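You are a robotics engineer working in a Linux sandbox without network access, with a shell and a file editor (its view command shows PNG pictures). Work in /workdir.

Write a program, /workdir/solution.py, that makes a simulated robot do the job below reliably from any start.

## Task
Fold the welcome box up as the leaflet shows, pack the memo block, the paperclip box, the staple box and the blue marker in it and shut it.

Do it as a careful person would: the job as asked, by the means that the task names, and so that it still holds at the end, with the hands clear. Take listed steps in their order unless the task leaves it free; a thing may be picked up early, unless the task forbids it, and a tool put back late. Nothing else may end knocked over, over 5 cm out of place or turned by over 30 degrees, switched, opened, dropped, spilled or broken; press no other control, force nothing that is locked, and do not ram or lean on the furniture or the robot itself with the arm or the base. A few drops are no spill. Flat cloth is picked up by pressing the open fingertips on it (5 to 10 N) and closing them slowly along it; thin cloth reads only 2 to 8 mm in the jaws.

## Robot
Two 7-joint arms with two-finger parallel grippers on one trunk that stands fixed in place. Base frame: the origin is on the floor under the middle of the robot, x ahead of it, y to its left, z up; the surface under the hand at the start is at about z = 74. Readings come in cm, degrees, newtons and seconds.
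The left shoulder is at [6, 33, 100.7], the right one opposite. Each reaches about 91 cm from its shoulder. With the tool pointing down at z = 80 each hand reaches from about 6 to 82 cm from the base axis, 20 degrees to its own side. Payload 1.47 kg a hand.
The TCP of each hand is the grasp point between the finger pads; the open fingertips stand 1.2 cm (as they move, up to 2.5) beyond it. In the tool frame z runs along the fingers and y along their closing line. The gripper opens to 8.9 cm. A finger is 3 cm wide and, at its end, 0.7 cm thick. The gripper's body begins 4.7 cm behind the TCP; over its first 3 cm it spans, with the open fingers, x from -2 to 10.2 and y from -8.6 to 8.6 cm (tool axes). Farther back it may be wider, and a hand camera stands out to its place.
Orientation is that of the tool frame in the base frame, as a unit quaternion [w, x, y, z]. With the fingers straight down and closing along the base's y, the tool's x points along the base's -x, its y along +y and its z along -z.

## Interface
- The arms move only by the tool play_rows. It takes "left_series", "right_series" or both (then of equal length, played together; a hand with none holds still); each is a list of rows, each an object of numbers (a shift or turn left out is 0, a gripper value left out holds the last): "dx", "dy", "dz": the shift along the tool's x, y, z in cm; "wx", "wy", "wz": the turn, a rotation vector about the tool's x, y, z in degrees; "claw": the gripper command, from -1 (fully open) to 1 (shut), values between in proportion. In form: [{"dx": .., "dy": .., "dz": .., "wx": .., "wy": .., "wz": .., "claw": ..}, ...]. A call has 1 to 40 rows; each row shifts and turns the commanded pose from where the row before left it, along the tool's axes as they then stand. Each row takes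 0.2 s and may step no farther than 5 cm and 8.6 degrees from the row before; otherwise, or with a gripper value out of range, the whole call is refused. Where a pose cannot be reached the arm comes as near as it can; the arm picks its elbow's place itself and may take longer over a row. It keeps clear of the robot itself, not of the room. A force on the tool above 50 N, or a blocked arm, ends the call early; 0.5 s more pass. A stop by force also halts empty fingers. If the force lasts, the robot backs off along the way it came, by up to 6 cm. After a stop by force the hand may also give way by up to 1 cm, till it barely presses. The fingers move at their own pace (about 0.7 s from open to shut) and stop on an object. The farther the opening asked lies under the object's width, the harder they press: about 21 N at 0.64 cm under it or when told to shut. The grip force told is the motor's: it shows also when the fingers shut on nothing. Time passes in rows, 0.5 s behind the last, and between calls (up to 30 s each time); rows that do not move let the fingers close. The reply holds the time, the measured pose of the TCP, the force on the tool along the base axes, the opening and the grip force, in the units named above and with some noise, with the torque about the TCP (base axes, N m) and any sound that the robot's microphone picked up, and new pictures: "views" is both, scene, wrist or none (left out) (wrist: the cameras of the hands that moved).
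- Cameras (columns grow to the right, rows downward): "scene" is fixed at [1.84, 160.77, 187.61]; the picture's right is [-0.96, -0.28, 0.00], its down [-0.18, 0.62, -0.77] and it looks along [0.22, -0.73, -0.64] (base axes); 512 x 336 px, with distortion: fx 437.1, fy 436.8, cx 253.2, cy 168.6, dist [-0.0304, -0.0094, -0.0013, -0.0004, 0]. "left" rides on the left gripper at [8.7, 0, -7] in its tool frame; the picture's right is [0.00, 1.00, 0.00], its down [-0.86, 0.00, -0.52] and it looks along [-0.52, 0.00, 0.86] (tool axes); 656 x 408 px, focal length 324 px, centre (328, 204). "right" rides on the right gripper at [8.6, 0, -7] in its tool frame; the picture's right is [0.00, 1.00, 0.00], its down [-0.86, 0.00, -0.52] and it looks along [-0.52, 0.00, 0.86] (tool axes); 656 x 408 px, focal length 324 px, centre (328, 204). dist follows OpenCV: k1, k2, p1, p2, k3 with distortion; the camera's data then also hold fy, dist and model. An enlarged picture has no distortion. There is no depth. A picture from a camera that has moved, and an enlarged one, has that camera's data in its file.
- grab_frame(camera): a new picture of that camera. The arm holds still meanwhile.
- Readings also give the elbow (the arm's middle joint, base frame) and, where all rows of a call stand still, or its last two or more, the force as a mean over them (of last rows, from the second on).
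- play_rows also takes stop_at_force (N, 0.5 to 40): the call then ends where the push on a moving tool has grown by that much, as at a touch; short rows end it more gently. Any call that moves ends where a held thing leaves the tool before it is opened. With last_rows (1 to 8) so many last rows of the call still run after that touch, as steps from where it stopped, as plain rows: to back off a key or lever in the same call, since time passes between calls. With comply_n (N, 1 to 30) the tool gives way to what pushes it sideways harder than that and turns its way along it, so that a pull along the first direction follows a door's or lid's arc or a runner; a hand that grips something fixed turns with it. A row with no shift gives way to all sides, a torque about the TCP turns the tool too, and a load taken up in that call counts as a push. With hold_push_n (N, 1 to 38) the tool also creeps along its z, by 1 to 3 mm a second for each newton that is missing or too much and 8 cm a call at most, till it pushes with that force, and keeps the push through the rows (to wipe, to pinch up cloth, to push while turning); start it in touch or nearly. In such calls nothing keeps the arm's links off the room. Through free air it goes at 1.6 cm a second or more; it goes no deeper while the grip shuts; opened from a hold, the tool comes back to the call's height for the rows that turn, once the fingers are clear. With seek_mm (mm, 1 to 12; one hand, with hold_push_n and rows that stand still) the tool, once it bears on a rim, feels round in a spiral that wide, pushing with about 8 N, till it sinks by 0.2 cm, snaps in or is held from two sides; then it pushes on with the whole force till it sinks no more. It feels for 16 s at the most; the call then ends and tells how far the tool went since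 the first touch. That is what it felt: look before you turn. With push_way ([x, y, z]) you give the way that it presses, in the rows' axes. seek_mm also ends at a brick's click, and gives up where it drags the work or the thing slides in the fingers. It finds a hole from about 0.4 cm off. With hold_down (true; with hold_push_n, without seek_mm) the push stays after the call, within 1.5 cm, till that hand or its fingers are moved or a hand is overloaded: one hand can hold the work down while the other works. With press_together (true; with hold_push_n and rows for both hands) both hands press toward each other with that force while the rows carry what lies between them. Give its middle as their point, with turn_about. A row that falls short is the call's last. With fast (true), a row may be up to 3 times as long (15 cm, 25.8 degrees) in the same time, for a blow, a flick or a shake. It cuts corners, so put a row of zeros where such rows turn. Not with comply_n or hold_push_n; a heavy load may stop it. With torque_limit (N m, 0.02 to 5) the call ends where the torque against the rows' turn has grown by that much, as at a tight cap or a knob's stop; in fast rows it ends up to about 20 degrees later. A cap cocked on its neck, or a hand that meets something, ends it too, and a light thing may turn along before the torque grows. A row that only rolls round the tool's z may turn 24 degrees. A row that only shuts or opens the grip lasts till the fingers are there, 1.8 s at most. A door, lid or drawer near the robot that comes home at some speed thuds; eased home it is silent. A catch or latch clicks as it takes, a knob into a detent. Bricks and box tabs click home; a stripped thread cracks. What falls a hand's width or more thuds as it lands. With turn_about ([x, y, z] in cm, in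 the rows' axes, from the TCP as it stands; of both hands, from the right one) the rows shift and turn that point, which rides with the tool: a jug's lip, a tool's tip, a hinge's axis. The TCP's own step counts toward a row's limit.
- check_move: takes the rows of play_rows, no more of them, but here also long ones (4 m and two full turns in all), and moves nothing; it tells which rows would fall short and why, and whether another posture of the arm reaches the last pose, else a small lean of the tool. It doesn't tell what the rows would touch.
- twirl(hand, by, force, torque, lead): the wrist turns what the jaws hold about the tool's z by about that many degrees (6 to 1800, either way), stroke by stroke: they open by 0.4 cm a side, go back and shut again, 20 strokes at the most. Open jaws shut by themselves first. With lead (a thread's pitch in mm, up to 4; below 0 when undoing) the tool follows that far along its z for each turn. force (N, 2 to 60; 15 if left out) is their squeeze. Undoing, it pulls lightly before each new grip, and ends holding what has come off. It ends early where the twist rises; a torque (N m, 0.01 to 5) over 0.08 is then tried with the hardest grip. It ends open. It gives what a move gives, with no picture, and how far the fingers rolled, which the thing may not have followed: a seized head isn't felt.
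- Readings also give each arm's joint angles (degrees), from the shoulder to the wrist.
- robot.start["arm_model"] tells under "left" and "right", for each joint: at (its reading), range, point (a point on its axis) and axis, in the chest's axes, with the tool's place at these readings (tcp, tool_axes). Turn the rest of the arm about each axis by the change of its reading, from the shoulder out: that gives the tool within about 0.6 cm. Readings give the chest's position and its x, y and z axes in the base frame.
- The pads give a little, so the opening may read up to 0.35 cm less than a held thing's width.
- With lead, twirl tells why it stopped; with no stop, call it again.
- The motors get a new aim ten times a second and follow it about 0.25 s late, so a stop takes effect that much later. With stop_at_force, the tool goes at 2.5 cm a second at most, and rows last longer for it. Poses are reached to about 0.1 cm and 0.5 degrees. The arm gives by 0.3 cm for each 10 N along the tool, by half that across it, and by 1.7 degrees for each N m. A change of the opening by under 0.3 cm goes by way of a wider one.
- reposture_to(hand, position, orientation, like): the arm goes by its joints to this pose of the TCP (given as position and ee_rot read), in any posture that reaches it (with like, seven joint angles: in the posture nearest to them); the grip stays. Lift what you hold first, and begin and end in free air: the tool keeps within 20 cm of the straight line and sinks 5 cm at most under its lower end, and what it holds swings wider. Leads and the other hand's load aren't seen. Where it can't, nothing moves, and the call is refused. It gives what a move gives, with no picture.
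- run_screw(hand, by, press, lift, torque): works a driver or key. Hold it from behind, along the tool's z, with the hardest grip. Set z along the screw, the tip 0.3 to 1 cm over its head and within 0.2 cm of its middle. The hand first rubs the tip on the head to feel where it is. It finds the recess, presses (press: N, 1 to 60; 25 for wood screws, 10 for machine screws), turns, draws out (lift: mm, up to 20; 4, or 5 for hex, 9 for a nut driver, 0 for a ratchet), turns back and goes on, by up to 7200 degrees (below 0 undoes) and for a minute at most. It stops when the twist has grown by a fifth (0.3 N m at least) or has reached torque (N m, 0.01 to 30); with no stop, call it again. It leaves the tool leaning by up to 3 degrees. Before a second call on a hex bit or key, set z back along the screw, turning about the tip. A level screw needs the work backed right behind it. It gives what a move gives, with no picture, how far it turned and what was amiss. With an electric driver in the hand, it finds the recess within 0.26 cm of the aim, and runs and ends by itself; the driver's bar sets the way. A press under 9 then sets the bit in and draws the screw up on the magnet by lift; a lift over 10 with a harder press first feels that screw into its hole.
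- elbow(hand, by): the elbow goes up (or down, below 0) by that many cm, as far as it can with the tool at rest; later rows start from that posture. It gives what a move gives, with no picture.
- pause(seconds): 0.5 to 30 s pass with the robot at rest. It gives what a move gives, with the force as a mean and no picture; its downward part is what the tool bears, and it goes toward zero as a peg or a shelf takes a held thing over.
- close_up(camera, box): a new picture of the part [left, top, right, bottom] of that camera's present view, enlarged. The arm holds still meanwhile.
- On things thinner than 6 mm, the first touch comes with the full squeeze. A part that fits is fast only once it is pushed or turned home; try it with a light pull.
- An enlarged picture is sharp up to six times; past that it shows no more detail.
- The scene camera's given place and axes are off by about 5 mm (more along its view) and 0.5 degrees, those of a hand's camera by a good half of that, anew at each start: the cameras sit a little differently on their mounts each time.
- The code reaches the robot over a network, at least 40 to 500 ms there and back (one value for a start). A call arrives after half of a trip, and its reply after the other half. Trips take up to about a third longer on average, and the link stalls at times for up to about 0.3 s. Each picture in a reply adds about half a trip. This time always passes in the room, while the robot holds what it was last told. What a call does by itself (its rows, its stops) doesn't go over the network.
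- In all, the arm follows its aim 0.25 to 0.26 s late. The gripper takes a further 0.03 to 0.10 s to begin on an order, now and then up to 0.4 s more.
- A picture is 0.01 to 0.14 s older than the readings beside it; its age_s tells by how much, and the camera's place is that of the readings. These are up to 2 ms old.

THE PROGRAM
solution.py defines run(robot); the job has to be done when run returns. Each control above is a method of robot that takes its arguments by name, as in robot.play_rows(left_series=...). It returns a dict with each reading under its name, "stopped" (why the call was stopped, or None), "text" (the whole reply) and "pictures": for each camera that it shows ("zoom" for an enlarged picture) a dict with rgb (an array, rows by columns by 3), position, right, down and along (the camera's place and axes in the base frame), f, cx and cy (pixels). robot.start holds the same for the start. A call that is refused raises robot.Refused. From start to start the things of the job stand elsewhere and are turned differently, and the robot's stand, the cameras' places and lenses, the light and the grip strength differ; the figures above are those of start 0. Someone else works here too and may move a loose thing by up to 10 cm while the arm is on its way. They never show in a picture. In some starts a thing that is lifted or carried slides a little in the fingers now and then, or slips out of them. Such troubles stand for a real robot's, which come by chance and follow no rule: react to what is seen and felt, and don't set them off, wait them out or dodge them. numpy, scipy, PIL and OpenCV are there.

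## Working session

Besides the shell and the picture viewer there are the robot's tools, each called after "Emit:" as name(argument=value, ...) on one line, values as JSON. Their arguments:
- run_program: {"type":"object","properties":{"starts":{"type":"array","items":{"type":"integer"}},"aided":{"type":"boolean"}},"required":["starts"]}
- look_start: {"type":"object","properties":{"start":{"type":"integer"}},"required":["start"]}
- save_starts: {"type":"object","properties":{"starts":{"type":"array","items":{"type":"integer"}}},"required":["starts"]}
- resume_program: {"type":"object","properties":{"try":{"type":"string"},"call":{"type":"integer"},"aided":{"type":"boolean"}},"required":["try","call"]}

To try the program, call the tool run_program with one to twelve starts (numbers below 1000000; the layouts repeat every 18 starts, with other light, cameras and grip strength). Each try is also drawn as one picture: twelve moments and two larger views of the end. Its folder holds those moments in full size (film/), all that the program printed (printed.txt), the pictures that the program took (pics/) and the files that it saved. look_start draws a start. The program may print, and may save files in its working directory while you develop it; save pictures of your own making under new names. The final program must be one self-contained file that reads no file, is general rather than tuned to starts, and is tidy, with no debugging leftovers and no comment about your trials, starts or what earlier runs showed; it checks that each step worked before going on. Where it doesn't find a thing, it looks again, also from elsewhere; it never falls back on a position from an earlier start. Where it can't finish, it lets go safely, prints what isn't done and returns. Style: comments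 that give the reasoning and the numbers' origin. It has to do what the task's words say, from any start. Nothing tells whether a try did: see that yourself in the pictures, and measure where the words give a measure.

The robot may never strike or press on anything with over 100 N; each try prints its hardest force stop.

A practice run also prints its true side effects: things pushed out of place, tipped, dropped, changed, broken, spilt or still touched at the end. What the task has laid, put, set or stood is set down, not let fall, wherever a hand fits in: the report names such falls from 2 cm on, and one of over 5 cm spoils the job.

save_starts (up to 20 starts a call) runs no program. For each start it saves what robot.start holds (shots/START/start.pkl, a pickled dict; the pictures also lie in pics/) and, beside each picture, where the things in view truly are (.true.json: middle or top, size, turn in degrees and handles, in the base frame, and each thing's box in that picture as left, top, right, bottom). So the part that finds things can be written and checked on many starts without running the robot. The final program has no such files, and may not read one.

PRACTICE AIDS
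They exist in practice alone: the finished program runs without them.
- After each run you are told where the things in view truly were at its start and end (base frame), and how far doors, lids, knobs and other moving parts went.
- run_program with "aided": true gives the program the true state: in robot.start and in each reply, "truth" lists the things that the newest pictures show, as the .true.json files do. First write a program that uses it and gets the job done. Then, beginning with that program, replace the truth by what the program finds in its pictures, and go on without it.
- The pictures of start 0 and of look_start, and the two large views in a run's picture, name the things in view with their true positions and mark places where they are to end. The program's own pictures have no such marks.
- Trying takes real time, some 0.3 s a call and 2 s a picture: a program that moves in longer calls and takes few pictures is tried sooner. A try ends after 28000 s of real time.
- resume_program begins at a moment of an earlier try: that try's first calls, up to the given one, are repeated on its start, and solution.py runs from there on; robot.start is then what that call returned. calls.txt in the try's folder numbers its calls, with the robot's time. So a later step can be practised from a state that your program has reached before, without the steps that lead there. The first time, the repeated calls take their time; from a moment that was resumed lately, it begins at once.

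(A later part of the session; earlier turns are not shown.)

```bash
cd /workdir && cat src/job.py
```

```text
# ---------------------------------------------------------------- the job
# A crease keeps only part of a bend, so each is bent well past its angle and held there a while.

SIDES = {-1: "near side", 1: "far side"}    # by the sign of u, which is also the side of the arm that folds it
AS_IT_LIES = np.zeros(1), np.zeros((1, 3))


class Job(Bench):
    def check(self, arm, name, expected, least):
        """Look at a crease that has been let go."""
        self.box.angle[name] = expected
        self.see(arm)
        require(self.box.angle[name] >= least, f"the {name} stands at only {self.box.angle[name]:.0f} degrees")

    # ------------------------------------------------------------ walls

    @staticmethod
    def edge_pose(edge, inward, R0, opening):
        """The fingers side by side just off a flat panel's edge, one a little ahead; and their leading corners (tool axes)."""
        x = 1.5 * np.sign(inward @ R0[:, 0])
        y = (opening / 2 + 0.3) * np.sign(np.cross(UP, inward) @ R0[:, 1])
        a, b = vec(x, -y, tip_reach(opening)), vec(x, y, tip_reach(opening))
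        R = rot_z(5) @ R0
        return (edge + R0 @ vec(0, -y, 0) - 0.7 * inward - R @ a, R, opening), a, b

    def pry(self, arm, edge, inward, R0, opening):
        """Get a purchase on a panel that lies flat.

        One finger presses on the cut edge and lifts it 1 cm by friction while the other stays on the
        table; that one then takes the edge over, and the first comes down beside it.
        """
        start, a, b = self.edge_pose(edge, inward, R0, opening)
        R = start[1]
        self.move(arm, raised(start, 4), raised(start, 0.4))
        for _ in range(4):
            self.press(arm, -4 * UP, 5)
            if arm.force[2] > 2.5:
                break
        table = arm.pos[2]
        self.move(arm, *[(arm.pos + 0.05 * UP + 0.4 * inward, R, opening)] * 7, push=9 * inward)
        p, path = vec(*arm.p[:2], table + 0.05), []
        roll = np.degrees(0.98 / (opening + 0.6))
        for pivot, axis, angle, rows in ((b, UP, 0, 1), (b, inward, -roll, 6), (a, UP, -11, 6), (b, inward, roll, 3), (b, UP, 6, 3)):
            for _ in range(rows):
                turn = rot(axis, angle / rows)
                p, R = p + R @ pivot - turn @ R @ pivot, turn @ R
                path.append((p, R, opening))
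        self.move(arm, *path, push=9 * inward)

    def swing_up(self, arm, name, edge, inward, R0, length, opening, force):
        """Raise a wall to 46 degrees, pressing on its edge with `force`.

        Gives its crease, the fingers' leading point (tool axes), and their pose for any angle of the wall.
        """
        def pose(angle, lean, reach=None):
            """At the edge, which lies 0.7 to 1.2 cm up the fingers, or on the wall's outside at `reach` from the crease."""
            out, normal = -cos(angle) * inward + sin(angle) * UP, -sin(angle) * inward - cos(angle) * UP
            R = rot(np.cross(inward, UP), lean) @ R0
            p = crease + (reach or length) * out + CARD / 2 * normal
            if not reach:
                p += np.interp(angle, (35, 60), (0.7, 1.2)) * R[:, 2]
            return p - R @ tip, R, opening
        tip, begun = vec(1.5 * np.sign(inward @ R0[:, 0]), 0, tip_reach(opening)), self.box.angle[name]
        self.loose = borne_by(name) if name in SIDES.values() else [name]
        if length * sin(begun) < 1.2:
            self.pry(arm, edge, inward, R0, opening)
            crease = vec(*(arm.pos + arm.ori @ tip + length * inward)[:2], TABLE + CARD / 2)
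            require(abs((crease - edge) @ inward - length) < 0.9, f"the fingers missed the {name}'s edge")
            angles = np.linspace(np.degrees(0.9 / length), 46, 14)
        else:
            # An earlier go has left the edge in the air.
            crease, angles = edge + length * inward + CARD / 2 * UP, np.r_[[min(begun, 46)] * 3, np.arange(begun, 46, 2.6)]
            p, R, _ = pose(angles[0], 16)
            self.move(arm, (p - inward + 4 * UP, R, opening), (p - inward, R, opening), (p, R, opening))
        if begun < 40:
            ahead = (arm.p - arm.pos) @ inward * inward
            path = [pose(a, np.interp(length * sin(a), (0.9, 1.9), (0, 16))) for a in angles]
            self.move(arm, *[(p + ahead, R, w) for p, R, w in path], push=force * inward)
        return crease, tip, pose

    def side_work(self, arm):
        """A side wall's edge, the way inward from it, the tool's axes there, and poses that span the work."""
        inward, R0 = self.box.axes @ vec(-arm.side, 0, 0), self.tool(90 - 90 * arm.side)
        edge = self.box.at(arm.side * (HALF_U + WALL), 3.5 * arm.side)
        leaning = pose_for(edge + 1.5 * UP - inward, rot(np.cross(inward, UP), 16) @ R0, 6.0)
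        return edge, inward, R0, [self.edge_pose(edge, inward, R0, 6.0)[0], leaning, pose_for(edge + 7 * inward + 2.5 * UP, R0, 6.0)]

    def fold_sides(self):
        """The near wall comes first if it can be reached, as the far one is close to the leaflet; by it the box can then be moved."""
        while flat := [arm for arm in (self.right, self.left) if self.box.angle[SIDES[arm.side]] < 75]:
            arm = flat[len(self.shunned) % len(flat)]
            paths = [self.side_work(arm)[3]] if len(flat) == 1 else []
            self.steady(self.other(arm), (-arm.side, -6 * arm.side, 25), paths, 36, (-5 * arm.side, 0, 0))
            self.fold_side(arm, SIDES[arm.side])

    def fold_side(self, arm, name):
        """14 s at 147 degrees leave the wall upright."""
        poses = self.side_work(arm)[3]
        self.go(arm, raised(poses[0], 8), poses)
        edge, inward, R0, _ = self.side_work(arm)
        crease, tip, pose = self.swing_up(arm, name, edge, inward, R0, WALL, 6.0, 9)
        path = [pose(a, 16) for a in (54, 61, 68)] + [pose(a, np.interp(a, (75, 100), (16, 0)), 3.9) for a in range(75, 146, 7)]
        self.move(arm, *path, pose(150, 0, 3.9))
        # The arm gives under the wall's push, so the angle is measured and made good.
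        for _ in range(2):
            off = arm.pos + arm.ori @ tip - crease
            angle = np.degrees(np.arctan2(off[2], -off @ inward)) + 2.2
            self.shift(arm, 1.5 * (pose(147, 0, 3.9)[0] - pose(angle, 0, 3.9)[0]))
        self.rest(14)
        out = crease - 2.0 * inward + 4 * UP - R0 @ tip, R0, 6.0
        self.move(arm, *[pose(a, 0, 3.9) for a in (135, 120, 105, 90)], out, raised(out, 7))
        # The ears lag behind as the wall rises, and stay bent back.
        self.box.angle.update(dict.fromkeys(borne_by(name), -22))
        self.check(arm, name, 88, 75)

    # ------------------------------------------------------------ ears

    def ear_pose(self, su, sv, ease, u, v, opening):
        """The leading corner of the inner finger's pad, from the ear's crease (outward is positive).

        The hand leans outward along the wall; `ease` (0 to 1) sets it upright where the arm is cramped.
        """
        lean = 25 - 23 * ease
        R = self.tool(-90 * sv, -lean * sv, 7 * ease)
        point = self.box.at(su * (HALF_U + 0.2 + u), sv * (EAR_V + v), 2.55 + 1.5 * sin(lean))
        return pose_for(point, R, opening, x=-1.5, finger=np.sign(-su * self.box.axes[:, 0] @ R[:, 1]))

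    def fold_ears(self, arm):
        """The left arm folds the back ears, the right arm those in front."""
        sv, end = arm.side, "back" if arm is self.left else "front"
        paths = [[self.ear_pose(su, sv, 0.7 * (su < 0 < sv), *at) for at in ((5.2, 3.5, 0), (-2.5, -3, 7))] for su in (-1, 1)]
        if arm is self.right:
            paths += [self.front_poses(), self.roll_poses()]
        self.steady(self.other(arm), (0, -3 * sv, 22), paths, 22)
        for su, name in ((1, f"far {end} ear"), (-1, f"near {end} ear")):
            if self.box.angle[name] < 75:
                self.fold_ear(arm, name, su, sv)

    def fold_ear(self, arm, name, su, sv):
        """One finger sweeps the ear round; then the jaws squeeze it against its wall, which so takes no load."""
        def corner(*at):
            return self.ear_pose(su, sv, ease, *at)

        def pose(angle, opening):
            thick = np.interp(angle, (60, 90), (0.9, 0))
            return corner(-4.0 * sin(angle) + 0.15 * cos(angle) + thick, 4.0 * cos(angle) + 0.15 * sin(angle), opening)
        wide, tight = 7.0, 1.75
        ease = min((0, 0.35, 0.7, 1), key=lambda e: e + arm.rehearse([self.ear_pose(su, sv, e, 5.2, 3.5, 0)], *AS_IT_LIES)[0][0])
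        self.go(arm, raised(corner(5.2, 3.5, 0), 7), [corner(5.2, 3.5, 0), pose(70, wide), pose(140, wide)])
        self.loose = [name]
        self.move(arm, raised(corner(5.2, 3.5, 0), 4), corner(5.2, 3.5, 0),
                  *[pose(a, np.interp(a, (0, 50), (0, wide))) for a in range(0, 141, 10)])
        self.move(arm, *[corner(0.15 - tight, -4.0, tight)] * 4, step=0.5)
        self.rest(2)
        self.grip(arm, wide)
        # The ear springs back past the finger; a push outward sets it square.
        self.move(arm, corner(-0.25 - wide, -4.0, wide), *[corner(1.0 - wide, -4.0, wide)] * 2, step=0.7)
        self.shift(arm, 7 * UP)
        self.check(arm, name, 90, 75)

    # ------------------------------------------------------------ front wall

    def front_poses(self):
        box = self.box
        return [self.edge_pose(box.at(0, -INNER_END), box.axes[:, 1], self.tool(90), 4.5)[0],
                pose_for(box.at(0, -9, 3), self.tool(90, 16), 4.5)]

    def inner_finger(self, v, z, lean, opening):
        """The jaws across the front wall, with the tip of the inner finger's pad at (v, z)."""
        R = self.tool(180, lean)
        return pose_for(self.box.at(0, v, z), R, opening, finger=np.sign(self.box.axes[:, 1] @ R[:, 1]))

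    def upright_pose(self, wall):
        """The inner finger behind the front wall's 10.5 cm strip while that stands at this angle."""
        return self.inner_finger(-HALF_V - 10.5 * cos(wall) - 0.8, 10.5 * sin(wall) - 1.35, np.interp(wall, (50, 85), (15, 40)), 6.5)

    def roll_pose(self, angle):
        """The inner finger on the inner wall, bent over by this angle; from 90 degrees on the outer one backs the front wall."""
        top, lean = min(angle, 90), np.interp(angle, (0, 20, 40, 60, 90, 165), (50, 56, 50, 38, 22, 0))
        hinge = vec(-HALF_V + 0.7 * sin(top), 5.2 + 0.7 * cos(top))
        along, normal = vec(sin(angle), cos(angle)), vec(-cos(angle), sin(angle))
        v, z = hinge + 3.5 * along + 0.15 * normal
        if angle + lean < 90:
            # Here it is the finger's back, 0.7 cm from its pad, that touches.
            v, z = vec(v, z) + 0.7 * (along - vec(cos(lean), sin(lean)))
        return self.inner_finger(v, z, lean, 6.5 if angle < 70 else (v + 9.3) / cos(lean) + np.interp(angle, (90, 135), (0.7, 0)))

    def roll_poses(self):
        return [self.upright_pose(30), *map(self.roll_pose, (0, 20, 60, 150)), self.inner_finger(-6.3, CARD, 0, 3)]

    def fold_front(self):
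        box, arm = self.box, self.right
        rolled = box.angle["wall top"] > 15
        # Only its tabs keep a rolled wall upright.
        if not (rolled and box.angle["front wall"] > 82):
            self.steady(self.left, (0, 3, 22), [self.front_poses(), self.roll_poses()] if not self.held else [], 30, (0, 5, 0))
            if box.angle["front wall"] < 30:
                self.raise_front()
            self.go(arm, raised(self.upright_pose(30), 9), self.roll_poses())
            require(box.angle["front wall"] >= 30, "the front wall hasn't stayed up")
            self.roll_front(rolled)
            self.latch_front()
        # The front wall now clamps the ears, and they hold the side walls square.
        self.locked = {"front wall": 90, "wall top": 93, "inner wall": 87, **dict.fromkeys(
            ("near side", "far side", "near front ear", "far front ear"), 90)}

    def raise_front(self):
        """Bring the front wall up against the ears; it springs back to about 47 degrees."""
        box, arm = self.box, self.right
        self.go(arm, raised(self.front_poses()[0], 8), self.front_poses())
        inward = box.axes[:, 1]
        pose = self.swing_up(arm, "front wall", box.at(0, -INNER_END), inward, self.tool(90), 10.5, 4.5, 3.5)[2]
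        self.move(arm, *[pose(a, 16) for a in (50, 55, 60, 65, 70)], *[pose(a, 16, 8.5) for a in (76, 82, 88, 94)])
        self.rest(5)
        self.shift(arm, -10 * inward, step=1.5)
        self.shift(arm, 6 * UP)
        box.angle["front wall"] = 47

    def roll_front(self, again):
        """Set the wall upright and roll its upper part over the ears, down into the box."""
        arm = self.right
        if again:
            # The strip has sprung open as a hook, and leans outward: take it between the fingers.
            p, R, opening = self.roll_pose(75)
            start = p - 4 * self.box.axes[:, 1], R, opening
            self.move(arm, raised(start, 6), start, step=2)
        else:
            self.move(arm, self.upright_pose(30))
            self.move(arm, *map(self.upright_pose, range(35, 86, 5)), self.roll_pose(0), step=1)
        self.loose, self.heard = ["front wall", "wall top", "inner wall"], ""
        self.box.angle.update({"front wall": 55, "wall top": 50, "inner wall": 25})
        self.move(arm, *map(self.roll_pose, (75, 90) if again else (10, 20, 30, 40, 50, 60, 75, 90)), step=0.4, turn=3)
        self.move(arm, *map(self.roll_pose, (105, 120, 135, 150)), step=0.3, turn=2)

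    def latch_front(self):
        """Pinch the two layers together, then press on the rim till both tabs click into their slots."""
        def jaws(width, z=0.45):
            return self.inner_finger(-9.3 + width, z, 0, width)
        arm, R = self.right, self.tool(180)
        self.move(arm, jaws(3.1, 1.2), jaws(3.1), step=0.3, turn=3)
        self.move(arm, *[jaws(width) for width in (2.6, 2.2, 1.8, 1.4, 1.0) for _ in range(3)])
        self.pinch(arm, "inner wall")
        rim = vec(*arm.pos[:2], TABLE + RIM)
        self.grip(arm, 2.5)
        self.move(arm, pose_for(rim + UP, R, 2.5), *[pose_for(rim + UP, R, 0)] * 3)
        for u in (0, -5.3, 5.3):
            if self.heard.count("click") < 2:
                self.move(arm, *[pose_for(rim + self.box.axes @ vec(u, 0, z), R, 0) for z in (1, 0.4)])
                self.press(arm, -36 * UP, 12)
                self.shift(arm, 2.5 * UP)
        require("click" in self.heard, "the tabs haven't clicked home")

    # ------------------------------------------------------------ back wall, wings and flap

    def flap_pose(self, wall, lid, flap, opening=0.0):
        """The fingers across the flap from its free edge, with their tips 1.8 cm from its crease."""
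        F, t = self.box.posed({"back wall": wall, "lid": lid, "flap": flap}).frame("flap")
        R = F @ np.c_[(1, 0, 0), (0, 0, 1), (0, -1, 0)]
        return pose_for(t + F @ vec(0, LID_END + 1.8, CARD / 2), R, CARD)[:2] + (opening,)

    def take_flap(self):
        """The right hand tips the box by its front wall, which lifts the flap off the table for the left hand to take."""
< truncated lines 265-304 >
...old(holder, IN_MIDDLE, 30)
        for low, high in pairwise(np.linspace(box.angle["back wall"] + 4, 88, 4)):
            first = self.flap_pose(low, 14, 0)
            slack = (first[0] - arm.p) @ first[1][:, 2]
            path = [backed(self.flap_pose(a, 14, 0), slack) for a in np.linspace(low, high, 13)]
            require(self.move(arm, *path, push=-8 * arm.R[:, 2], carrying=True), "the flap slipped from the fingers")
        self.rest(8)
        self.move(arm, *[self.flap_pose(wall, lid, 0) for wall, lid in np.linspace((86, 12), (54, 4), 10)])
        self.grip(arm, 5)
        self.move(arm, backed(arm.pose, 6))
        self.leave(arm)
        box.angle["lid"] = -1.1
        self.check(arm, "back wall", 37, 25)

    @staticmethod
    def on_panel(box, name, s, slant, point, opening, finger=0):
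        """The fingers along a panel, pointing at the lid's hinge and slanting toward its middle from side s."""
        F, t = box.frame(name)
        z, x = vec(-s * sin(slant), -cos(slant), 0), vec(-s * cos(slant), sin(slant), 0)
        R = F @ np.c_[x, np.cross(z, x), z]
        return pose_for(t + F @ point, R, opening, x=1.5, finger=finger * np.sign(R[:, 1] @ F[:, 2]))

    def fold_wing(self, s):
        """Twist the wing up between the fingers; then, as the hand has no room for more, squeeze it onto the lid."""
        def twist(fold, opening=0.0):
            return self.on_panel(box.posed({name: fold}), name, s, 22, vec(s * (WING_U + 2.2), 28.4, CARD / 2), CARD)[:2] + (opening,)

        def squeeze(fold):
            """One finger on the wing's outside, r from its crease; at the end the other backs the lid."""
            r = np.interp(fold, (75, 125), (2.7, 3.1))
            inward, depth = -r * cos(fold) - 0.15 * sin(fold), r * sin(fold) - 0.15 * cos(fold)
            opening = depth + np.interp(fold, (100, 135, 163), (2.5, 0.25, -0.05))
            return self.on_panel(box, "lid", s, 33, vec(s * (WING_U - inward), 28.3, CARD / 2 + depth), opening, finger=1)

        def poses():
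            return [backed(twist(begun, 7.5), 9), twist(begun, 7.5), twist(60), twist(125), twist(60), squeeze(50), squeeze(163)]
        box, arm, name = self.box, self.left, "far wing" if s > 0 else "near wing"
        begun = box.angle[name]
        if begun >= 85:
            return
        self.steady(self.right, IN_MIDDLE, [poses()], 30)
        self.go(arm, poses()[0], poses()[1:])
        self.loose = [name]
        self.move(arm, backed(twist(begun, 7.5), 8), twist(begun, 7.5), step=2)
        self.pinch(arm, name)
        self.move(arm, *map(twist, np.arange(begun, 127, 5)))
        self.rest(2)
        self.move(arm, *map(twist, range(125, 69, -5)))
        self.grip(arm, 2.5)
        self.move(arm, backed(twist(70, 2.5), 5), step=1.5)
        self.move(arm, backed(squeeze(50), 5), squeeze(50), step=2)
        self.move(arm, *map(squeeze, np.linspace(50, 163, 13)[1:]), squeeze(163), step=0.4)
        self.rest(8)
        self.move(arm, *map(squeeze, range(150, 74, -15)), step=0.5)
        self.move(arm, backed(squeeze(75), 7), step=2)
        self.leave(arm)
        box.angle["back wall"] -= 2
        self.check(arm, name, 96, 85)

    def fold_flap(self):
        """8 s at 128 degrees leave 75; the rest is done as the flap is tucked in."""
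        def pose(fold, opening=0.0):
            return self.flap_pose(box.angle["back wall"], box.angle["lid"], fold, opening)

        def poses():
            return [backed(pose(begun, 7.5), 8), pose(begun, 7.5), pose(60), pose(128)]
        box, arm = self.box, self.left
        begun = box.angle["flap"]
        if begun >= 65:
            return
        self.steady(self.right, ON_RIM, [poses()], 20)
        self.go(arm, poses()[0], poses()[1:])
        self.loose = ["flap"]
        self.move(arm, pose(begun, 7.5), step=2)
        self.pinch(arm, "flap")
        self.move(arm, *map(pose, np.linspace(begun, 128, 33)))
        self.rest(8)
        self.move(arm, *map(pose, range(128, 74, -4)))
        self.grip(arm, 4)
        self.move(arm, backed(arm.pose, 6))
        self.leave(arm)
        self.check(arm, "flap", 75, 65)

    # ------------------------------------------------------------ packing

    def grasp_pose(self, item, centre, yaw, opening):
        """Upright on a thing; shut, the fingertips are 0.25 cm above the tray's floor.

        The camera is on the side away from the shoulder, where the last joint has room both ways.
        """
        ways = [rot_z(yaw + 90 * item.across + side) @ DOWN for side in (-90, 90)]
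        R = max(ways, key=lambda R: R[:, 0] @ rot_z(-45) @ (centre - self.right.shoulder))
        return pose_for(centre + 0.65 * UP, R, item.span)[0], R, opening

    def place_pose(self, item):
        return self.grasp_pose(item, self.box.at(*item.spot[:2]), self.box.yaw + item.spot[2], 0)

    def in_place(self, item):
        return (np.linalg.norm(self.box.local(item.centre)[:2] - item.spot[:2]) < 1.1
                and abs(sin(item.yaw - self.box.yaw - item.spot[2])) < sin(12))

    def ready_to_pack(self, items):
        self.bring(self.right, [self.place_pose(item) for item in items])
        self.leave(self.right)
        self.see(self.right)

    def find(self, item):
        """Look for a thing from where the hand is, then all round from over the tray's side and over the box."""
        arm, middle = self.right, self.home.at(0, -20)
        if item.find(self.look(arm), middle, 45):
            return
        for point, roll in product((self.home.at(0, -32, 31), self.box.at(0, -6, 31)), (0, 120, -120)):
            if not self.aloft(arm):
                self.move(arm, arm.upright_at(arm.handy(point)))
            self.reposture(arm, arm.handy(point), roll)
            if item.find(self.look(arm), middle, 45):
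                return
        raise Failed(f"the {item.name} is nowhere to be seen")

    def hover_over(self, item):
        """Stand over a thing and see it from there; gives the pose to grasp it in."""
        arm = self.right
        for _ in range(3):
            centre, yaw = item.centre, item.yaw
            p, R, opening = grasp = self.grasp_pose(item, centre, yaw, item.span + 1.3)
            via = arm.handy(p + 28 * UP)
            self.move(arm, arm.upright_at(via))
            self.travel(arm, via, raised(grasp, 8), [grasp])
            require(item.find(self.look(arm), centre, 14), f"the {item.name} isn't where it was")
            turn = wrap(2 * (item.yaw - yaw)) / 2
            if np.linalg.norm(item.centre - centre) < 2 and abs(turn) < 20:
                return p + item.centre - centre, rot_z(turn) @ R, opening
        raise Failed(f"the pictures of the {item.name} disagree")

    def swing(self, arm, place):
        """The way to above a place in the box: low, but over the walls, and first away from the leaflet.

        The hand turns the way that keeps the last joint off its end.
        """
        def roll(p, R):
            return wrap(heading(R) + 180 - arm.bearing(p))
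        turn = roll(*place[:2]) - roll(arm.p, arm.R) + arm.bearing(place[0]) - arm.bearing(arm.p)
        way, u, path = place[0] - arm.p, self.box.axes[:, 0], []
        early = min(0, way @ u) * u
        for s in np.linspace(0, 1, 21):
            p = arm.p + min(1, s / 0.3) * early + s * (way - early)
            # Half the box and half the marker come to 16.6 cm.
            p[2] = place[0][2] + (6.5 if abs(self.box.local(p)[:2]).max() < 18.5 else 3)
            path.append((p, rot_z(s * turn) @ arm.R, place[2]))
        return path

    def pack(self, item):
        arm = self.right
        self.find(item)
        if self.in_place(item):
            return
        grasp = self.hover_over(item)
        if self.in_place(item):
            return
        self.move(arm, raised(grasp, 6))
        # A finger that lands on something stops the hand; the jaws may still reach the thing from there.
        if not self.move(arm, grasp, step=0.4, stop_at_force=4):
            self.shift(arm, 0.5 * UP)
        self.grip(arm, 0)
        require(abs(arm.width - item.span) < 0.5, f"the fingers missed the {item.name}")
        place = self.place_pose(item)
        carried = self.move(arm, *self.swing(arm, place), raised(place, 2.5), step=2, carrying=True)
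        require(carried and arm.width > item.span - 0.5, f"the {item.name} slipped from the fingers")
        # It may have slid in the fingers, so it is set down by feel.
        self.move(arm, raised(place, -0.3), step=0.15, stop_at_force=3, carrying=True)
        self.grip(arm, item.span + 0.8)
        self.shift(arm, 10 * UP)
        require(item.find(self.look(arm), self.box.centre, 14) and self.in_place(item), f"the {item.name} doesn't lie in its place")

    # ------------------------------------------------------------ shutting

    def push_pose(self, wall, lid, r=2.3, off=0.0):
        """The shut fingers on the lid's outside, r from its hinge; their slant keeps the hand off the table and the lid."""
        F, t = self.box.posed({"back wall": wall, "lid": lid}).frame("lid")
        slant = np.interp(wall + lid, (40, 62, 118, 180), (25, 40, 60, 105))
        R = self.tool(180, wall + lid - slant - 90)
        return pose_for(t + F @ vec(0, LID_START + r, -off - 0.65 * abs(cos(slant))), R, 0)

    def tuck_pose(self, lid, flap):
        """One fingertip on the lid and one on the flap, either side of their crease."""
        box = self.box.posed({"back wall": 87, "lid": lid, "flap": flap})
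        (F, t), (G, s) = box.frame("lid"), box.frame("flap")
        upper, lower = t + F @ vec(0, LID_END - 2.6, 0), s + G @ vec(0, LID_END + 2.2, 0)
        x, y = box.axes[:, 0], unit(upper - lower)
        return pose_for((upper + lower) / 2, np.c_[x, -y, -np.cross(x, y)], np.linalg.norm(upper - lower))

    def shut(self):
        box = self.box
        if box.angle["back wall"] + box.angle["lid"] < 160:
            self.push_lid()
            self.tuck()
        elif box.angle["back wall"] + box.angle["lid"] < 175:
            self.go(self.right, self.lid_pose(11), [self.lid_pose(5.5)])
            self.move(self.right, self.lid_pose(5.5), step=0.4, stop_at_force=15)
        self.lift(self.right)
        for arm in self.arms:
            self.leave(arm)
        box.angle.update({"back wall": 88, "lid": 91, "flap": 88})
        self.see(self.right)
        require(box.angle["back wall"] + box.angle["lid"] >= 175, "the lid isn't down")

    def push_lid(self):
        """The left hand lifts the lid by its far end, slides down to its hinge, and pushes it over to 140 degrees in all."""
        def start():
            return vec(min(box.angle["back wall"], 40), min(box.angle["lid"], 0), 15.5)

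        def poses():
            return [backed(self.push_pose(*start(), 2), 7), self.push_pose(50, 12), self.push_pose(88, 28), self.push_pose(89, 86)]
        box, arm = self.box, self.left
        self.steady(self.right, ON_RIM, [poses()], 20)
        self.go(arm, raised(poses()[0], 12), poses())
        self.loose = ["back wall", "lid"]
        self.move(arm, poses()[0], self.push_pose(*start(), 2), step=2)
        # Back wall, lid and r. The lid's angle runs ahead by about 10 degrees, as the finger gives.
        stages = [start(), (47, 17, 15.5), (52, 12, 2.3), (88, 28, 2.3), (89, 42, 2.3), (89, 52, 2.3), (89, 60, 2.3)]
        for before, after in pairwise(stages):
            path = [self.push_pose(*stage) for stage in np.linspace(before, after, 7)[1:]]
            self.move(arm, *path, step=0.4 if before[2] < 3 else 1, turn=4)
            require(np.linalg.norm(arm.force) < 22, "the lid has jammed")

    def lid_pose(self, z):
        """The right hand's inner finger on the lid near its front edge."""
        R = self.tool(180, 12)
        return pose_for(self.box.at(0, -5.6, z), R, 6, finger=np.sign(R[2, 1]))

    def tuck(self):
        """The right hand bends the flap in behind the front wall while both hands bring the lid down."""
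        left, right, front = self.left, self.right, -self.box.axes[:, 1]
        start, off = self.tuck_pose(57, 70), backed(right.pose, 3)
        self.held = None
        self.move(right, off, (off[0] + 5 * front + 3 * UP, self.tool(180, 30), start[2]),
                  (backed(start, 5)[0] + 5 * front, self.tool(180, 15), start[2]), backed(start, 4))
        self.move(right, start, *[self.tuck_pose(62, flap) for flap in (80, 90, 100, 110, 118)], step=0.4)
        for lid in (68, 74, 79, 82.5):
            self.move(left, self.push_pose(89, lid + 3), step=0.4, turn=3)
            self.move(right, self.tuck_pose(lid, 118), step=0.4, turn=3)
            require(np.linalg.norm(right.force) < 15, "the flap has jammed")
        # The flap's edge is behind the rim now, and the finger in front of it makes way.
        self.move(right, self.lid_pose(7.9), step=0.4, turn=3)
        self.move(left, self.push_pose(90, 92), step=0.4, turn=3)
        self.move(right, self.lid_pose(5.5), step=0.4)
        self.shift(left, 5 * UP, step=1)
        self.shift(right, 5 * UP, step=1)

    # ------------------------------------------------------------ the whole

    def attempt(self, step, *arguments):
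        """Do a step, in up to five goes. Before a new go both hands draw back and the box is looked for anew."""
        self.shunned = []
        for go in range(5):
            try:
                if go and self.home:
                    self.survey(14, 30)
                step(*arguments)
                self.loose = []
                return True
            except (Failed, self.robot.Refused) as trouble:
                print(f"Trouble: {trouble}.")
                if isinstance(trouble, OutOfReach):
                    self.shunned.append(self.box.posed())
                self.let_go()
        return False

    def plan(self):
        """The leaflet's steps in their order. The second round of packing only acts on what has been shifted since the first."""
        items = packing_list()
        return [("find the blank", self.calibrate), ("fold the side walls", self.fold_sides),
                ("fold the back ears", self.fold_ears, self.left), ("fold the front ears", self.fold_ears, self.right),
                ("fold the front wall", self.fold_front), ("raise the back wall", self.raise_back),
                ("fold the far wing", self.fold_wing, 1), ("fold the near wing", self.fold_wing, -1),
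                ("fold the flap", self.fold_flap), ("set the box for packing", self.ready_to_pack, items),
                *[(f"{verb} the {item.name}", self.pack, item) for verb in ("pack", "check") for item in items],
                ("shut the box", self.shut)]


def run(robot):
    job = Job(robot)
    plan = job.plan()
    for i, (_, *step) in enumerate(plan):
        if not job.attempt(*step):
            print("Not done: " + "; ".join(title for title, *_ in plan[i:]) + ".")
            return
    print("The box is folded, packed and shut.")
```

```bash
cd /workdir && cat src/bench.py
```

```text
# ---------------------------------------------------------------- finding, moving and holding the box

TABLE = 74.0
RIM = 5.35      # the top of a standing wall
# Where a hand holds the box down: u, v, and how far it leans out of the other hand's way.
IN_MIDDLE, ON_RIM = (0, -0.3, 28), (0, -9.3, 30)


class Bench(Hands):
    """Keeps track of the box, brings it into reach and holds it down."""

    def __init__(self, robot):
        super().__init__(robot)
        self.box = Box((46, 14, TABLE), 0)  # the search starts from the ground between the hands
        self.home = None                    # where the flat blank lay
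        self.held = None                    # the arm that holds the box down, and its spot
        self.loose = []                     # creases that are being worked on
        self.locked = {}                    # creases that the tabs hold at a known angle
        self.shunned = []                   # places of the box where the present step was out of reach

    def look(self, arm):
        view = View(self.robot.grab_frame(camera=arm.name)["pictures"][arm.name], arm.mount)
        for body in arm.fingers() + self.other(arm).fingers() + self.other(arm).limbs():
            view.hide(body)
        return view

    def adopt(self, views, box):
        """Take over a guess if it fits the pictures. A right fit finds 80 to 95 % of the edges; one that is 1 cm off, about half."""
        found = fit(views, box, self.loose) > 0.62
        if found:
            self.box.centre, self.box.yaw, self.box.angle = box.centre, box.yaw, box.angle
        return found

    def see(self, arm, *earlier):
        """Bring the model up to date with this arm's camera, and the other's if that has the overview."""
        views = [*earlier] + [self.look(each) for each in self.arms if each is arm or self.aloft(each)]
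        require(self.adopt(views, self.box.posed(self.locked)), "the box isn't where it was")

    def survey(self, reach, turn):
        """Find the box anew from high up on both sides; failing that, from other places."""
        for u, v in ((0, 0), (0, -14), (0, 14), (10, 0)):
            guess = Box(self.box.at(u, v), self.box.yaw, {**self.box.angle, **self.locked})
            # The arm that moves away from the other goes first.
            for arm in self.arms[::1 if v > 0 else -1]:
                self.overlook(arm, arm.handy(guess.at(-4, 28 * arm.side - 4, 36)))
            views = [self.look(arm) for arm in self.arms]
            search(views, guess, reach, turn, 1.2, guess.without(self.loose))
            if self.adopt(views, guess):
                return views
        raise Failed("the box is nowhere to be seen")

    def calibrate(self):
        """Find the blank, and from six views of it also how the cameras sit on the hands."""
        for arm in self.arms:
            self.shift(arm, max(0, TABLE + 33 - arm.p[2]) * UP)
        box, views = self.box, self.survey(24, 40)
        for arm in self.arms[::-1]:
            for yaw, u, v, z in ((180 + 90 * arm.side, 0, 15, 24), (180, 2, 5, 22)):
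                self.move(arm, arm.upright_at(self.station(arm)))
                self.travel(arm, self.station(arm), (arm.handy(box.at(u, v * arm.side, z), 35, 60), self.tool(yaw), OPEN))
                views.append(self.look(arm))
            self.leave(arm)
        refine(views, box, {}, (2, 5), [arm.mount for arm in self.arms], (8, 6, 5, 4, 3, 3, 2, 2, 1.5, 1.5, 1.5))
        if min(support([view], box)[1] for view in views) < 0.75:
            for arm in self.arms:
                arm.mount[:] = 0
            raise Failed("the pictures of the blank disagree")
        self.home = box.posed()

    def tool(self, yaw, lean=0.0, away=0.0):
        """Tool axes: the camera toward the robot (yaw 0), the front (90), the leaflet (180) or the lid (270);
        the wrist leaning toward the front by `lean` and toward the leaflet by `away`."""
        return self.box.axes @ rot_y(away) @ rot_x(lean) @ rot_z(yaw) @ DOWN

    def station(self, arm):
        """A free point on the arm's side of the box, above the standing lid and the leaflet (27 cm)."""
        return arm.handy(self.box.at(0, 4 + 23 * arm.side, 33))

    @staticmethod
    def aloft(arm):
        return arm.p[2] > TABLE + 28

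    def overlook(self, arm, point):
        """Stand at a free point with the camera looking along the box."""
        self.reposture(arm, point, wrap(self.box.yaw + 90 * arm.side - arm.bearing(point)))

    def lift(self, arm):
        """Rise clear of the walls."""
        if self.held and self.held[0] is arm:
            self.held = None
        if arm.p[2] < TABLE + 10.5:
            self.shift(arm, (TABLE + 11 - arm.p[2]) * UP)

    def leave(self, arm):
        self.lift(arm)
        if np.linalg.norm(arm.p - self.station(arm)) > 3:
            self.move(arm, arm.upright_at(self.station(arm)))
        if abs(wrap(heading(arm.R) - self.box.yaw + 90 * arm.side)) > 20:
            self.overlook(arm, self.station(arm))

    def go(self, arm, hover, then=()):
        """Go to a pose by the station, and look from both."""
        self.leave(arm)
        overview = self.look(arm)
        self.travel(arm, self.station(arm), hover, then)
        self.see(arm, overview)

    def hop(self, arm, pose):
        """Go over the walls to above a pose and look: straight there if the hand hardly turns, else by the station."""
        self.lift(arm)
        hover = raised(pose, TABLE + 11 - pose[0][2])
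        if not self.aloft(arm) and np.linalg.norm(turn_between(arm.R, pose[1])) < 45 and self.reachable(arm, [hover, pose]):
            self.move(arm, hover)
            self.see(arm)
        else:
            self.go(arm, hover, [pose])

    def let_go(self):
        """Open a little, draw back along the fingers and rise; the hand that holds the box down goes last."""
        last = self.held[0] if self.held else self.right
        self.held = None
        for arm in (self.other(last), last):
            # Only the things to pack are this thick. They are set down first.
            if arm.opening == 0 and arm.width > 1.6:
                with suppress(Failed):
                    self.shift(arm, -8 * UP, step=0.3, stop_at_force=3)
            for action in (lambda: self.grip(arm, min(OPEN, arm.width + 2)), lambda: self.move(arm, backed(arm.pose, 6), step=1.5),
                           lambda: self.shift(arm, 6 * UP), lambda: self.move(arm, arm.upright_at(self.station(arm)))):
                if not self.aloft(arm):
                    with suppress(Failed):
                        action()

    def strain(self, holder, holds, paths, turns, shifts):
        """How strained it is for one arm to take these poses and the other to follow these paths, with the box turned and shifted."""
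        arm, strain = self.other(holder), 0
        for pose in holds:
            more, (_, still) = holder.rehearse([raised(pose, 7), pose], turns, shifts)
            strain = np.maximum(strain, more)
        for path in paths:
            more, skeletons = arm.rehearse([path[0]] + self.steps(path[0], path[1:], 8, 16), turns, shifts)
            near = np.max([np.maximum(crowding(s[:, :9], still), crowding(s, still[:, :9])) for s in skeletons], 0)
            strain = np.maximum(strain, more + near)
        return strain

    def best_place(self, holder, holds, paths):
        """Where the box should lie for that; where it is, unless a move is clearly better.

        It stays on the ground that the flat blank covered: the leaflet stands just behind that and
        leans away by 0.7 cm a cm, and the tray lies beyond its front end.
        """
        box = self.box
        u, v, turns = np.mgrid[-9:9.1:1.5, -18:12.1:2, -30:31:5].reshape(3, -1)
        spin = Rotation.from_rotvec(np.outer(turns, UP), degrees=True).as_matrix()
        centres = box.centre + np.c_[u, v, 0 * u] @ box.axes.T
        points = np.vstack([box.corners(name) for name in PANELS] + [hull(pose) for path in paths for pose in path])
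        pu, pv, pz = self.home.local(centres[:, None] + (points - box.centre) @ spin.swapaxes(1, 2)).T
        over = np.max([(pu - 15.2 - 0.7 * pz).max(0), (-20.3 - 3 * pz - pv).max(0), (-14.7 - pu[:4]).max(0)], 0)
        cost = 30 * np.maximum(over, 0) + 0.03 * np.hypot(u, v) + 0.015 * abs(turns) + 0.7 * (abs(u) + abs(v) + abs(turns) > 0)
        for place in self.shunned:
            cost += 5 * (np.linalg.norm(centres - place.centre, axis=1) + abs(box.yaw + turns - place.yaw) / 3 < 5)
        best = np.argsort(cost)[:600]
        i = best[np.argmin(cost[best] + self.strain(holder, holds, paths, turns[best], centres[best] - spin[best] @ box.centre))]
        return Box(centres[i], box.yaw + turns[i]) if u[i] or v[i] or turns[i] else box

    def carry(self, arm, place):
        """Slide the pinched box to a place."""
        box, turn = self.box, rot_z(place.yaw - self.box.yaw)
        require(self.move(arm, (place.centre + turn @ (arm.p - box.centre), turn @ arm.R, arm.opening), step=1, turn=3, carrying=True),
                "the box slipped from the fingers")
        box.centre, box.yaw = place.centre, place.yaw

    def pinch(self, arm, what):
        """Shut the fingers on card, which reads 0.2 to 0.3 cm, and 0.9 cm at the double front wall."""
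        self.grip(arm, 0)
        require(0.08 < arm.width < 1.4, f"the fingers missed the {what}")

    def bring(self, holder, holds, paths=()):
        """Take the box by a side wall to where the holder's poses and the other arm's paths are in easy reach."""
        def grasp():
            # The fingertips stay above what is packed.
            point = self.box.at(HALF_U * holder.side, 1.5 * holder.side, 2.9)
            return pose_for(point, self.tool(180 + 90 * holder.side, -15 * holder.side), CARD)[:2] + (5,)
        self.leave(self.other(holder))
        place = self.best_place(holder, [grasp(), *holds], paths)
        if place is not self.box:
            self.hop(holder, grasp())
            self.move(holder, grasp())
            self.pinch(holder, "side wall")
            self.carry(holder, place)
            self.grip(holder, 5)

    def hold_pose(self, arm, u, v, lean):
        """Both fingertips on the base or on the front wall's rim, 6.5 cm apart so that the box can't turn."""
        R = self.tool(180 + 90 * arm.side, -lean * arm.side)
        if abs(v) > HALF_V:
            return pose_for(self.box.at(u, v, RIM), R, 6.5)
        return pose_for(self.box.at(u, v, CARD), R, 6.5, x=1.5)

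    def hold(self, arm, spot, force, against=(0, 0, 0)):
        """Press the box down from above a spot, ready for the other hand's push `against` it."""
        pose = self.hold_pose(arm, *spot)
        if self.held != (arm, spot):
            self.move(arm, raised(pose, 0.5))
            self.press(arm, -10 * UP, 8)
            self.held = arm, spot
        self.press(arm, -force * UP, 8, hold_down=True)
        # The leaning fingers flex as they are loaded. Easing that strain keeps it from shifting the box later.
        for _ in range(2):
            off = (arm.force - self.box.axes @ against) * vec(1, 1, 0)
            if np.linalg.norm(off) > 2:
                self.move(arm, *[(arm.p + 0.04 * off, arm.R, arm.opening)] * 3, push=-force * UP, hold_down=True)
        require(-0.6 < arm.pos[2] - pose[0][2] < 0.4, "the hand doesn't stand firmly on the box")

    def steady(self, holder, spot, paths, force, against=(0, 0, 0)):
        """Hold the box down at a spot, having brought it to where the other arm can follow these paths."""
        if paths:
            self.bring(holder, [self.hold_pose(holder, *spot)], paths)
        if self.held != (holder, spot):
            self.leave(self.other(holder))
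            self.hop(holder, self.hold_pose(holder, *spot))
        self.hold(holder, spot, force, against)
```

```bash
cd /workdir && sed -n 262,308p src/job.py; cat src/dev.py; cat dry.py; cat t5.py; cat o.sh
```

```text
    def take_flap(self):
        """The right hand tips the box by its front wall, which lifts the flap off the table for the left hand to take."""
        def grasp():
            return pose_for(box.at(0, -8.8, 0.7), self.tool(180), 1)[:2] + (4,)

        def tipped(pose):
            edge, tilt = box.at(0, -HALF_V - CARD / 2), rot(box.axes[:, 0], 12)
            return edge + tilt @ (pose[0] - edge), tilt @ pose[1], pose[2]

        def at_flap():
            # The back wall and the lid each sag by 2 degrees. The hand comes 18 degrees steeper, to clear the table.
            return tipped(self.flap_pose(wall - 2, -2, 18, 6.0))
        box, arm, holder, wall = self.box, self.left, self.right, self.box.angle["back wall"]
        self.leave(arm)
        self.hop(holder, grasp())
        self.move(holder, raised(grasp(), 6), grasp())
        self.pinch(holder, "front wall")
        path = [backed(self.flap_pose(8, 0, 18), 7), *[self.flap_pose(a, 14, 0) for a in (4, 45, 88)]]
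        self.carry(holder, self.best_place(holder, [holder.pose, self.hold_pose(holder, *IN_MIDDLE)], [path]))
        self.go(arm, raised(backed(at_flap(), 7), 6), [backed(at_flap(), 6), at_flap(), self.flap_pose(45, 14, 0)])
        level = holder.pose
        require(self.move(holder, tipped(level), turn=2, carrying=True), "the box slipped from the fingers")
        self.move(arm, backed(at_flap(), 6))
        self.move(arm, at_flap(), step=2)
        self.grip(arm, 2)
        self.move(holder, level, turn=2)
        self.grip(holder, 4)
        self.move(arm, self.flap_pose(wall + 4, 20, 4, 2.0), step=1)
        self.pinch(arm, "flap")

    def raise_back(self):
        """Pull the lid up by its flap, keeping it taut so that the bend goes into the back wall's crease and not the lid's."""
        box, arm, holder = self.box, self.left, self.right
        if box.angle["back wall"] >= 25:
            return
        self.take_flap()
        self.loose = ["back wall"]
        # The box hangs by its flap now, so no picture is fitted until it is pressed flat again.
        pose = self.hold_pose(holder, *IN_MIDDLE)
        self.leave(holder)
        self.travel(holder, self.station(holder), raised(pose, 8), [pose])
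        self.hold(holder, IN_MIDDLE, 30)
        for low, high in pairwise(np.linspace(box.angle["back wall"] + 4, 88, 4)):
            first = self.flap_pose(low, 14, 0)
            slack = (first[0] - arm.p) @ first[1][:, 2]
            path = [backed(self.flap_pose(a, 14, 0), slack) for a in np.linspace(low, high, 13)]


# ---- dev only
import pickle,time,traceback
TN={'left side':'near side','right side':'far side','lid flap':'flap','left lid wing':'near wing','right lid wing':'far wing','left front ear':'near front ear','left back ear':'near back ear','right front ear':'far front ear','right back ear':'far back ear'}
_out=open('out.txt','w')
def P(*a): print(*a,file=_out,flush=True)
np.set_printoptions(suppress=True,precision=2,linewidth=200)
class Spy:
    def __init__(s,robot):
        s._r=robot; s.start=robot.start; s.Refused=robot.Refused; s.log=[]; s.n=0; s.tag=''; s.truth={}; s.seen={}; s.snaps={}
        if 'arm_model' not in s.start: s.start=dict(pickle.load(open('/workdir/shots/0/start.pkl','rb')),**s.start)
    def __getattr__(s,name):
        f=getattr(s._r,name)
        def g(**kw):
            s.n+=1
            try: r=f(**kw)
            except s.Refused as e:
                P('   refused',s.n,name,str(e)[:150]); s.log.append(dict(n=s.n,name=name,tag=s.tag,kw=kw,r={'text':str(e)})); raise
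            if r.get('pictures'):
                for t in r.get('truth') or []:
                    n=t['name'].replace('welcome box ',''); n=TN.get(n,n); s.truth[n]=t; s.seen[n]=s.n
            s.log.append(dict(n=s.n,name=name,tag=s.tag,kw=kw,r=r))
            if r.get('stopped') and 'stop_at_force' not in kw and 'held thing' not in r['stopped']: P('   !',s.n,r['stopped'][:150])
            if name=='check_move':
                if 'fall short' in r['text']: P('   check',s.n,r['text'][:170])
            else:
                for w in ("heard","short by"):
                    if w in r['text']: P('   *',s.n,r['text'][max(0,r['text'].index(w)-40*(w!='heard')):][:120].replace('\n',' '))
            return r
        return g
    def save(s): pickle.dump(s.log,open('log.pkl','wb')); pickle.dump(s.snaps,open('snaps.pkl','wb'))
SH=lambda n:n.split()[0][0]+'wing' if 'wing' in n else ''.join(w[0] for w in n.split()).upper() if ' ' in n else n
import sys as _sys
def caller():
    f=_sys._getframe(2); o=[]
    while f and f.f_code.co_name!='attempt':
        if f.f_code.co_name not in('see','adopt'): o.append(f.f_code.co_name)
        f=f.f_back
    return '<'.join(o[:3])
_fit=fit
def fit(views,box,loose=()):
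    global SUP
    r=_fit(views,box,loose); SUP=[support([v],box) for v in views]; return r
class DevJob(Job):
    def adopt(s,views,box):
        r=s.robot; r.snaps['fit',r.n]=(box.posed(),list(s.loose),len(views)); ok=super().adopt(views,box); T=r.truth; m=f"{r.n} {caller()} "+'/'.join(f'{a}:{b:.2f}' for a,b in SUP)
        if 'welcome box' in T:
            t=T['welcome box']; tb=Box((*t['centre'][:2],74),t['yaw']); m+=f" err{tb.local(box.centre)[:2]} {box.yaw-t['yaw']:.1f}"+(f" TILT{t['tilt']}" if t['tilt'] else '')
            for n in PANELS:
                if n in T and 'now' in T[n] and r.seen[n]>r.n-12 and (n in s.loose or abs(box.angle[n]-T[n]['now'])>(1.5 if n in('lid','back wall') else 6)): m+=f" {SH(n)}={box.angle[n]:.0f}({T[n]['now']:.0f})"
        else: m+=f" {box.centre[:2]} {box.yaw:.1f}"+''.join(f" {SH(n)}={box.angle[n]:.0f}" for n in s.loose)
        P(m+('' if ok else ' REJECTED')); return ok
    def best_place(s,*a):
        b=super().best_place(*a)
        if b is not s.box: P('  place',s.box.local(b.centre)[:2],round(b.yaw-s.box.yaw),'home',s.home.local(b.centre)[:2],round(b.yaw-s.home.yaw))
        return b
    def in_place(s,it):
        ok=super().in_place(it); t=s.robot.truth.get(it.name)
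        P('  ',s.robot.n,it.name,np.array(it.dbg),s.box.local(it.centre)[:2],round(wrap(2*(it.yaw-s.box.yaw))/2),ok,*(['err',(it.centre-vec(*t['centre']))[:2],'z',t['centre'][2]] if t else [])); return ok
    def let_go(s):
        P('TROUBLE',s.robot.n,_sys.exc_info()[1],'|',[f.name for f in traceback.extract_tb(_sys.exc_info()[2])][1:]); super().let_go()
    def snap(s,i):
        s.robot.snaps[s.robot.n]=dict(step=i,box=vars(s.box.posed()),home=s.home and vars(s.home),held=s.held and (s.held[0].name,s.held[1]),locked=s.locked,mounts=[a.mount.copy() for a in s.arms],opening=[a.opening for a in s.arms])
def run(robot):
    robot=Spy(robot); job=DevJob(robot); plan=job.plan(); first=0; t0=time.time()
    if RESUME:
        S=pickle.load(open(f'/workdir/runs/{RESUME[0]}/snaps.pkl','rb'))[RESUME[1]]; first=S['step']; mk=lambda d:Box(d['centre'],d['yaw'],d['angle'])
        job.box=mk(S['box']); job.home=mk(S['home']); job.locked=S['locked']; job.held=S['held'] and (getattr(job,S['held'][0]),S['held'][1]); robot.n=RESUME[1]
        for a,m,o in zip(job.arms,S['mounts'],S['opening']): a.mount[:]=m; a.opening=o
    try:
        HOOK(job)
        for i,(title,*step) in list(enumerate(plan))[first:LAST]:
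            job.snap(i); P(f'== {robot.n} {title} [{time.time()-t0:.0f}s]')
            if not job.attempt(*step): print('Not done:',title); P('GAVE UP'); break
            if i==0: P('  mounts',*[a.mount for a in job.arms],job.box.centre,round(job.box.yaw,1))
        else: print('done'); P('DONE',robot.n,round(time.time()-t0))
    except Exception: P(traceback.format_exc()); print('EXC')
    finally:
        for k,v in robot.snaps.items():
            if isinstance(k,tuple): robot.snaps[k]=(vars(v[0]),*v[1:])
        robot.save()
RESUME=None; LAST=99
def HOOK(job): pass
import sys,re,numpy as np,cv2
from fake import *
import items as IT
from multiprocessing import Pool
G={}; exec(open('core.py').read(),G)
Box,Job,Hands,Failed,vec=[G[k] for k in('Box','Job','Hands','Failed','vec')]
G['require']=lambda c,m: None
def one(i):
    r=Fake(i%18); T=IT.truth(i%18); b=T['welcome box']; msgs=[]
    rng=np.random.default_rng(i); jit=(i>=18)*rng.uniform(-1,1,3)*[3,4,5]
    def find(it,view,near,reach):
        if it.centre is None: t=T[it.name]; it.centre=vec(*t['centre'][:2],74); it.yaw=t['yaw']+90
        return True
    G['Item'].find=find; G['refine']=lambda *a:0; G['support']=lambda *a:(100,1); G['search']=lambda *a:0
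    class J(Job):
        def look(s,arm): return None
        def adopt(s,views,box):
            if s.home is None: s.box.centre=vec(b['centre'][0]+jit[0],b['centre'][1]+jit[1],74); s.box.yaw=b['yaw']+jit[2]
            s.box.angle.update(s.locked); return True
        def best_place(s,*a):
            p=super().best_place(*a)
            if p is not s.box: r.stat.setdefault(r.phase,{}).setdefault('pl',(0,[]))[1].append(np.r_[s.box.local(p.centre)[:2],p.yaw-s.box.yaw].round().astype(int).tolist())
            return p
        def pack(s,it):
            super().pack(it); it.centre=s.box.at(*it.spot[:2]); it.yaw=s.box.yaw+it.spot[2]
        def fold_side(s,arm,name): r.phase=name; super().fold_side(arm,name)
        def let_go(s): msgs.append((r.phase,str(sys.exc_info()[1]))); super().let_go()
    j=J(r); L,R,box=j.left,j.right,j.box; home=Box((b['centre'][0]+jit[0],b['centre'][1]+jit[1],74),b['yaw']+jit[2])
    G['print']=lambda *a:0
    lf=[t for k,t in T.items() if 'leaflet' in k][0]; LF=Box((*lf['centre'][:2],74),lf['yaw']+90); LF.centre=LF.centre+vec(*jit[:2],0)
    def watch(n,q):
        p,Rm,P_,A=ARM[n].fk(q); u,v,z=LF.local(np.vstack([G['hull']((p,Rm,r.w[n])),P_[4]])).T
        return dict(q4=(q[3],n[0]),leaf=(np.max([(-9.65+.73*z-u)*.81,abs(v)-21,z-26.5],0).min(),n[0]))
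    r.watch=watch
    def ph(n): r.phase=n
    if TR:
        orig=r.reply
        def rep(*a,**k):
            o=orig(*a,**k)
            if r.phase in TR: print(r.n,sys._getframe(1).f_code.co_name[:6],[f.f_code.co_name for f in (sys._getframe(2),sys._getframe(3),sys._getframe(4))],*[f"{n[0]} {home.local(o[n+'_position']).round()} {r.q[n].round()}" for n in ARM])
            return o
        r.reply=rep
    err=''
    for title,*step in j.plan():
        ph(title.replace('fold the ','').replace('raise the back wall','raise back').replace('pack the ',''))
        if not j.attempt(*step): err='FAILED '+title; break
    o=[]
    TH=lambda p:dict(big=12 if p!='raise back' else 10.4,small=5,own=12.5,lim=-1,q4=35,err=-.3,sw=-60,leaf=2,ease=0)
    for p,d in r.stat.items():
        bad=[f"{k}={v[0]:.1f}{'/'.join(map(str,v[1:-1]))}@{v[-1]+1}" for k,v in d.items() if k!='pl' and v[0]<TH(p)[k]]
        if bad or V and 'pl' in d: o.append(f"{p}: {' '.join(bad)}"+(f" {d['pl'][1]}" if 'pl' in d else ''))
    return f"{i} {home.centre[:2].round()} {home.yaw:.0f} t={r.t:.0f} {err} | "+' | '.join(o)+''.join('\n      '+' '.join(map(str,m))[:170].replace('np.float64','') for m in msgs[-3:])
import os; TR=os.environ.get('TR'); V='-v' in sys.argv
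if __name__=='__main__':
    L=[k for a in sys.argv[1:] if a!='-v' for k in (range(*map(int,a.split(':'))) if ':' in a else [int(a)])]
    with Pool(2) as p:
        for o in p.imap(one,L): print(o,flush=True)
import pickle,sys,numpy as np
exec(open('core.py').read())
np.set_printoptions(suppress=True,precision=1,linewidth=200)
M=pickle.load(open('/workdir/shots/0/start.pkl','rb'))
NM='foot2 foot1 sh sh/up up f0 f1 f2 wrist W h15 h-5 h+5 cam'.split()
for run in sys.argv[1:]:
  log=pickle.load(open(f'runs/{run}/log.pkl','rb')); st=dict(M)
  for e in log:
    r=e['r']; st.update({k:v for k,v in r.items() if k.startswith(('left_','right_'))})
    if e['name']!='check_move': continue
    A={n:Arm(n,st) for n in('left','right')}; n='left' if 'left_series' in e['kw'] else 'right'; a=A[n]; o=A['left' if n=='right' else 'right']
    still=o.linkage.skeleton(np.array([o.joints]))[0]; q=np.array([a.joints]); p,R=a.p,a.R; out=[]
    for w in e['kw'][n+'_series']:
        p1=p+R@vec(w['dx'],w['dy'],w['dz']); R1=turned(R,vec(w['wx'],w['wy'],w['wz']))
        for pp,RR,_ in Hands.steps((p,R,0),[(p1,R1,0)],4,8): q,_=a.linkage.follow(q,pp,RR[None],3)
        p,R=p1,R1; s=a.linkage.skeleton(q)[0]; d=np.linalg.norm(s[:,None]-still,axis=2); d[9:,9:]=99; i,j=np.unravel_index(d.argmin(),d.shape)
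        own=np.linalg.norm(s[8:,None]-s[:5],axis=2); k,l=np.unravel_index(own.argmin(),own.shape)
        out.append((round(d.min(),1),NM[i],NM[j],round(own.min(),1),NM[8+k],NM[l]))
    bad='fall short' in r['text']
    if bad or min(x[0] for x in out)<16 or min(x[3] for x in out)<16: print(run[-7:],e['n'],n,'BAD '+r['text'][29:90] if bad else 'ok',min(out)[:3],min(out,key=lambda x:x[3])[3:],np.array(o.joints))
# o.sh [N]: out.txt of the last N runs
for d in $(ls -d runs/*|tail -${1:-1}); do echo "== $d"; cat $d/out.txt | sed -E 's/ +/ /g' | cut -c1-${2:-220}; done; date
```

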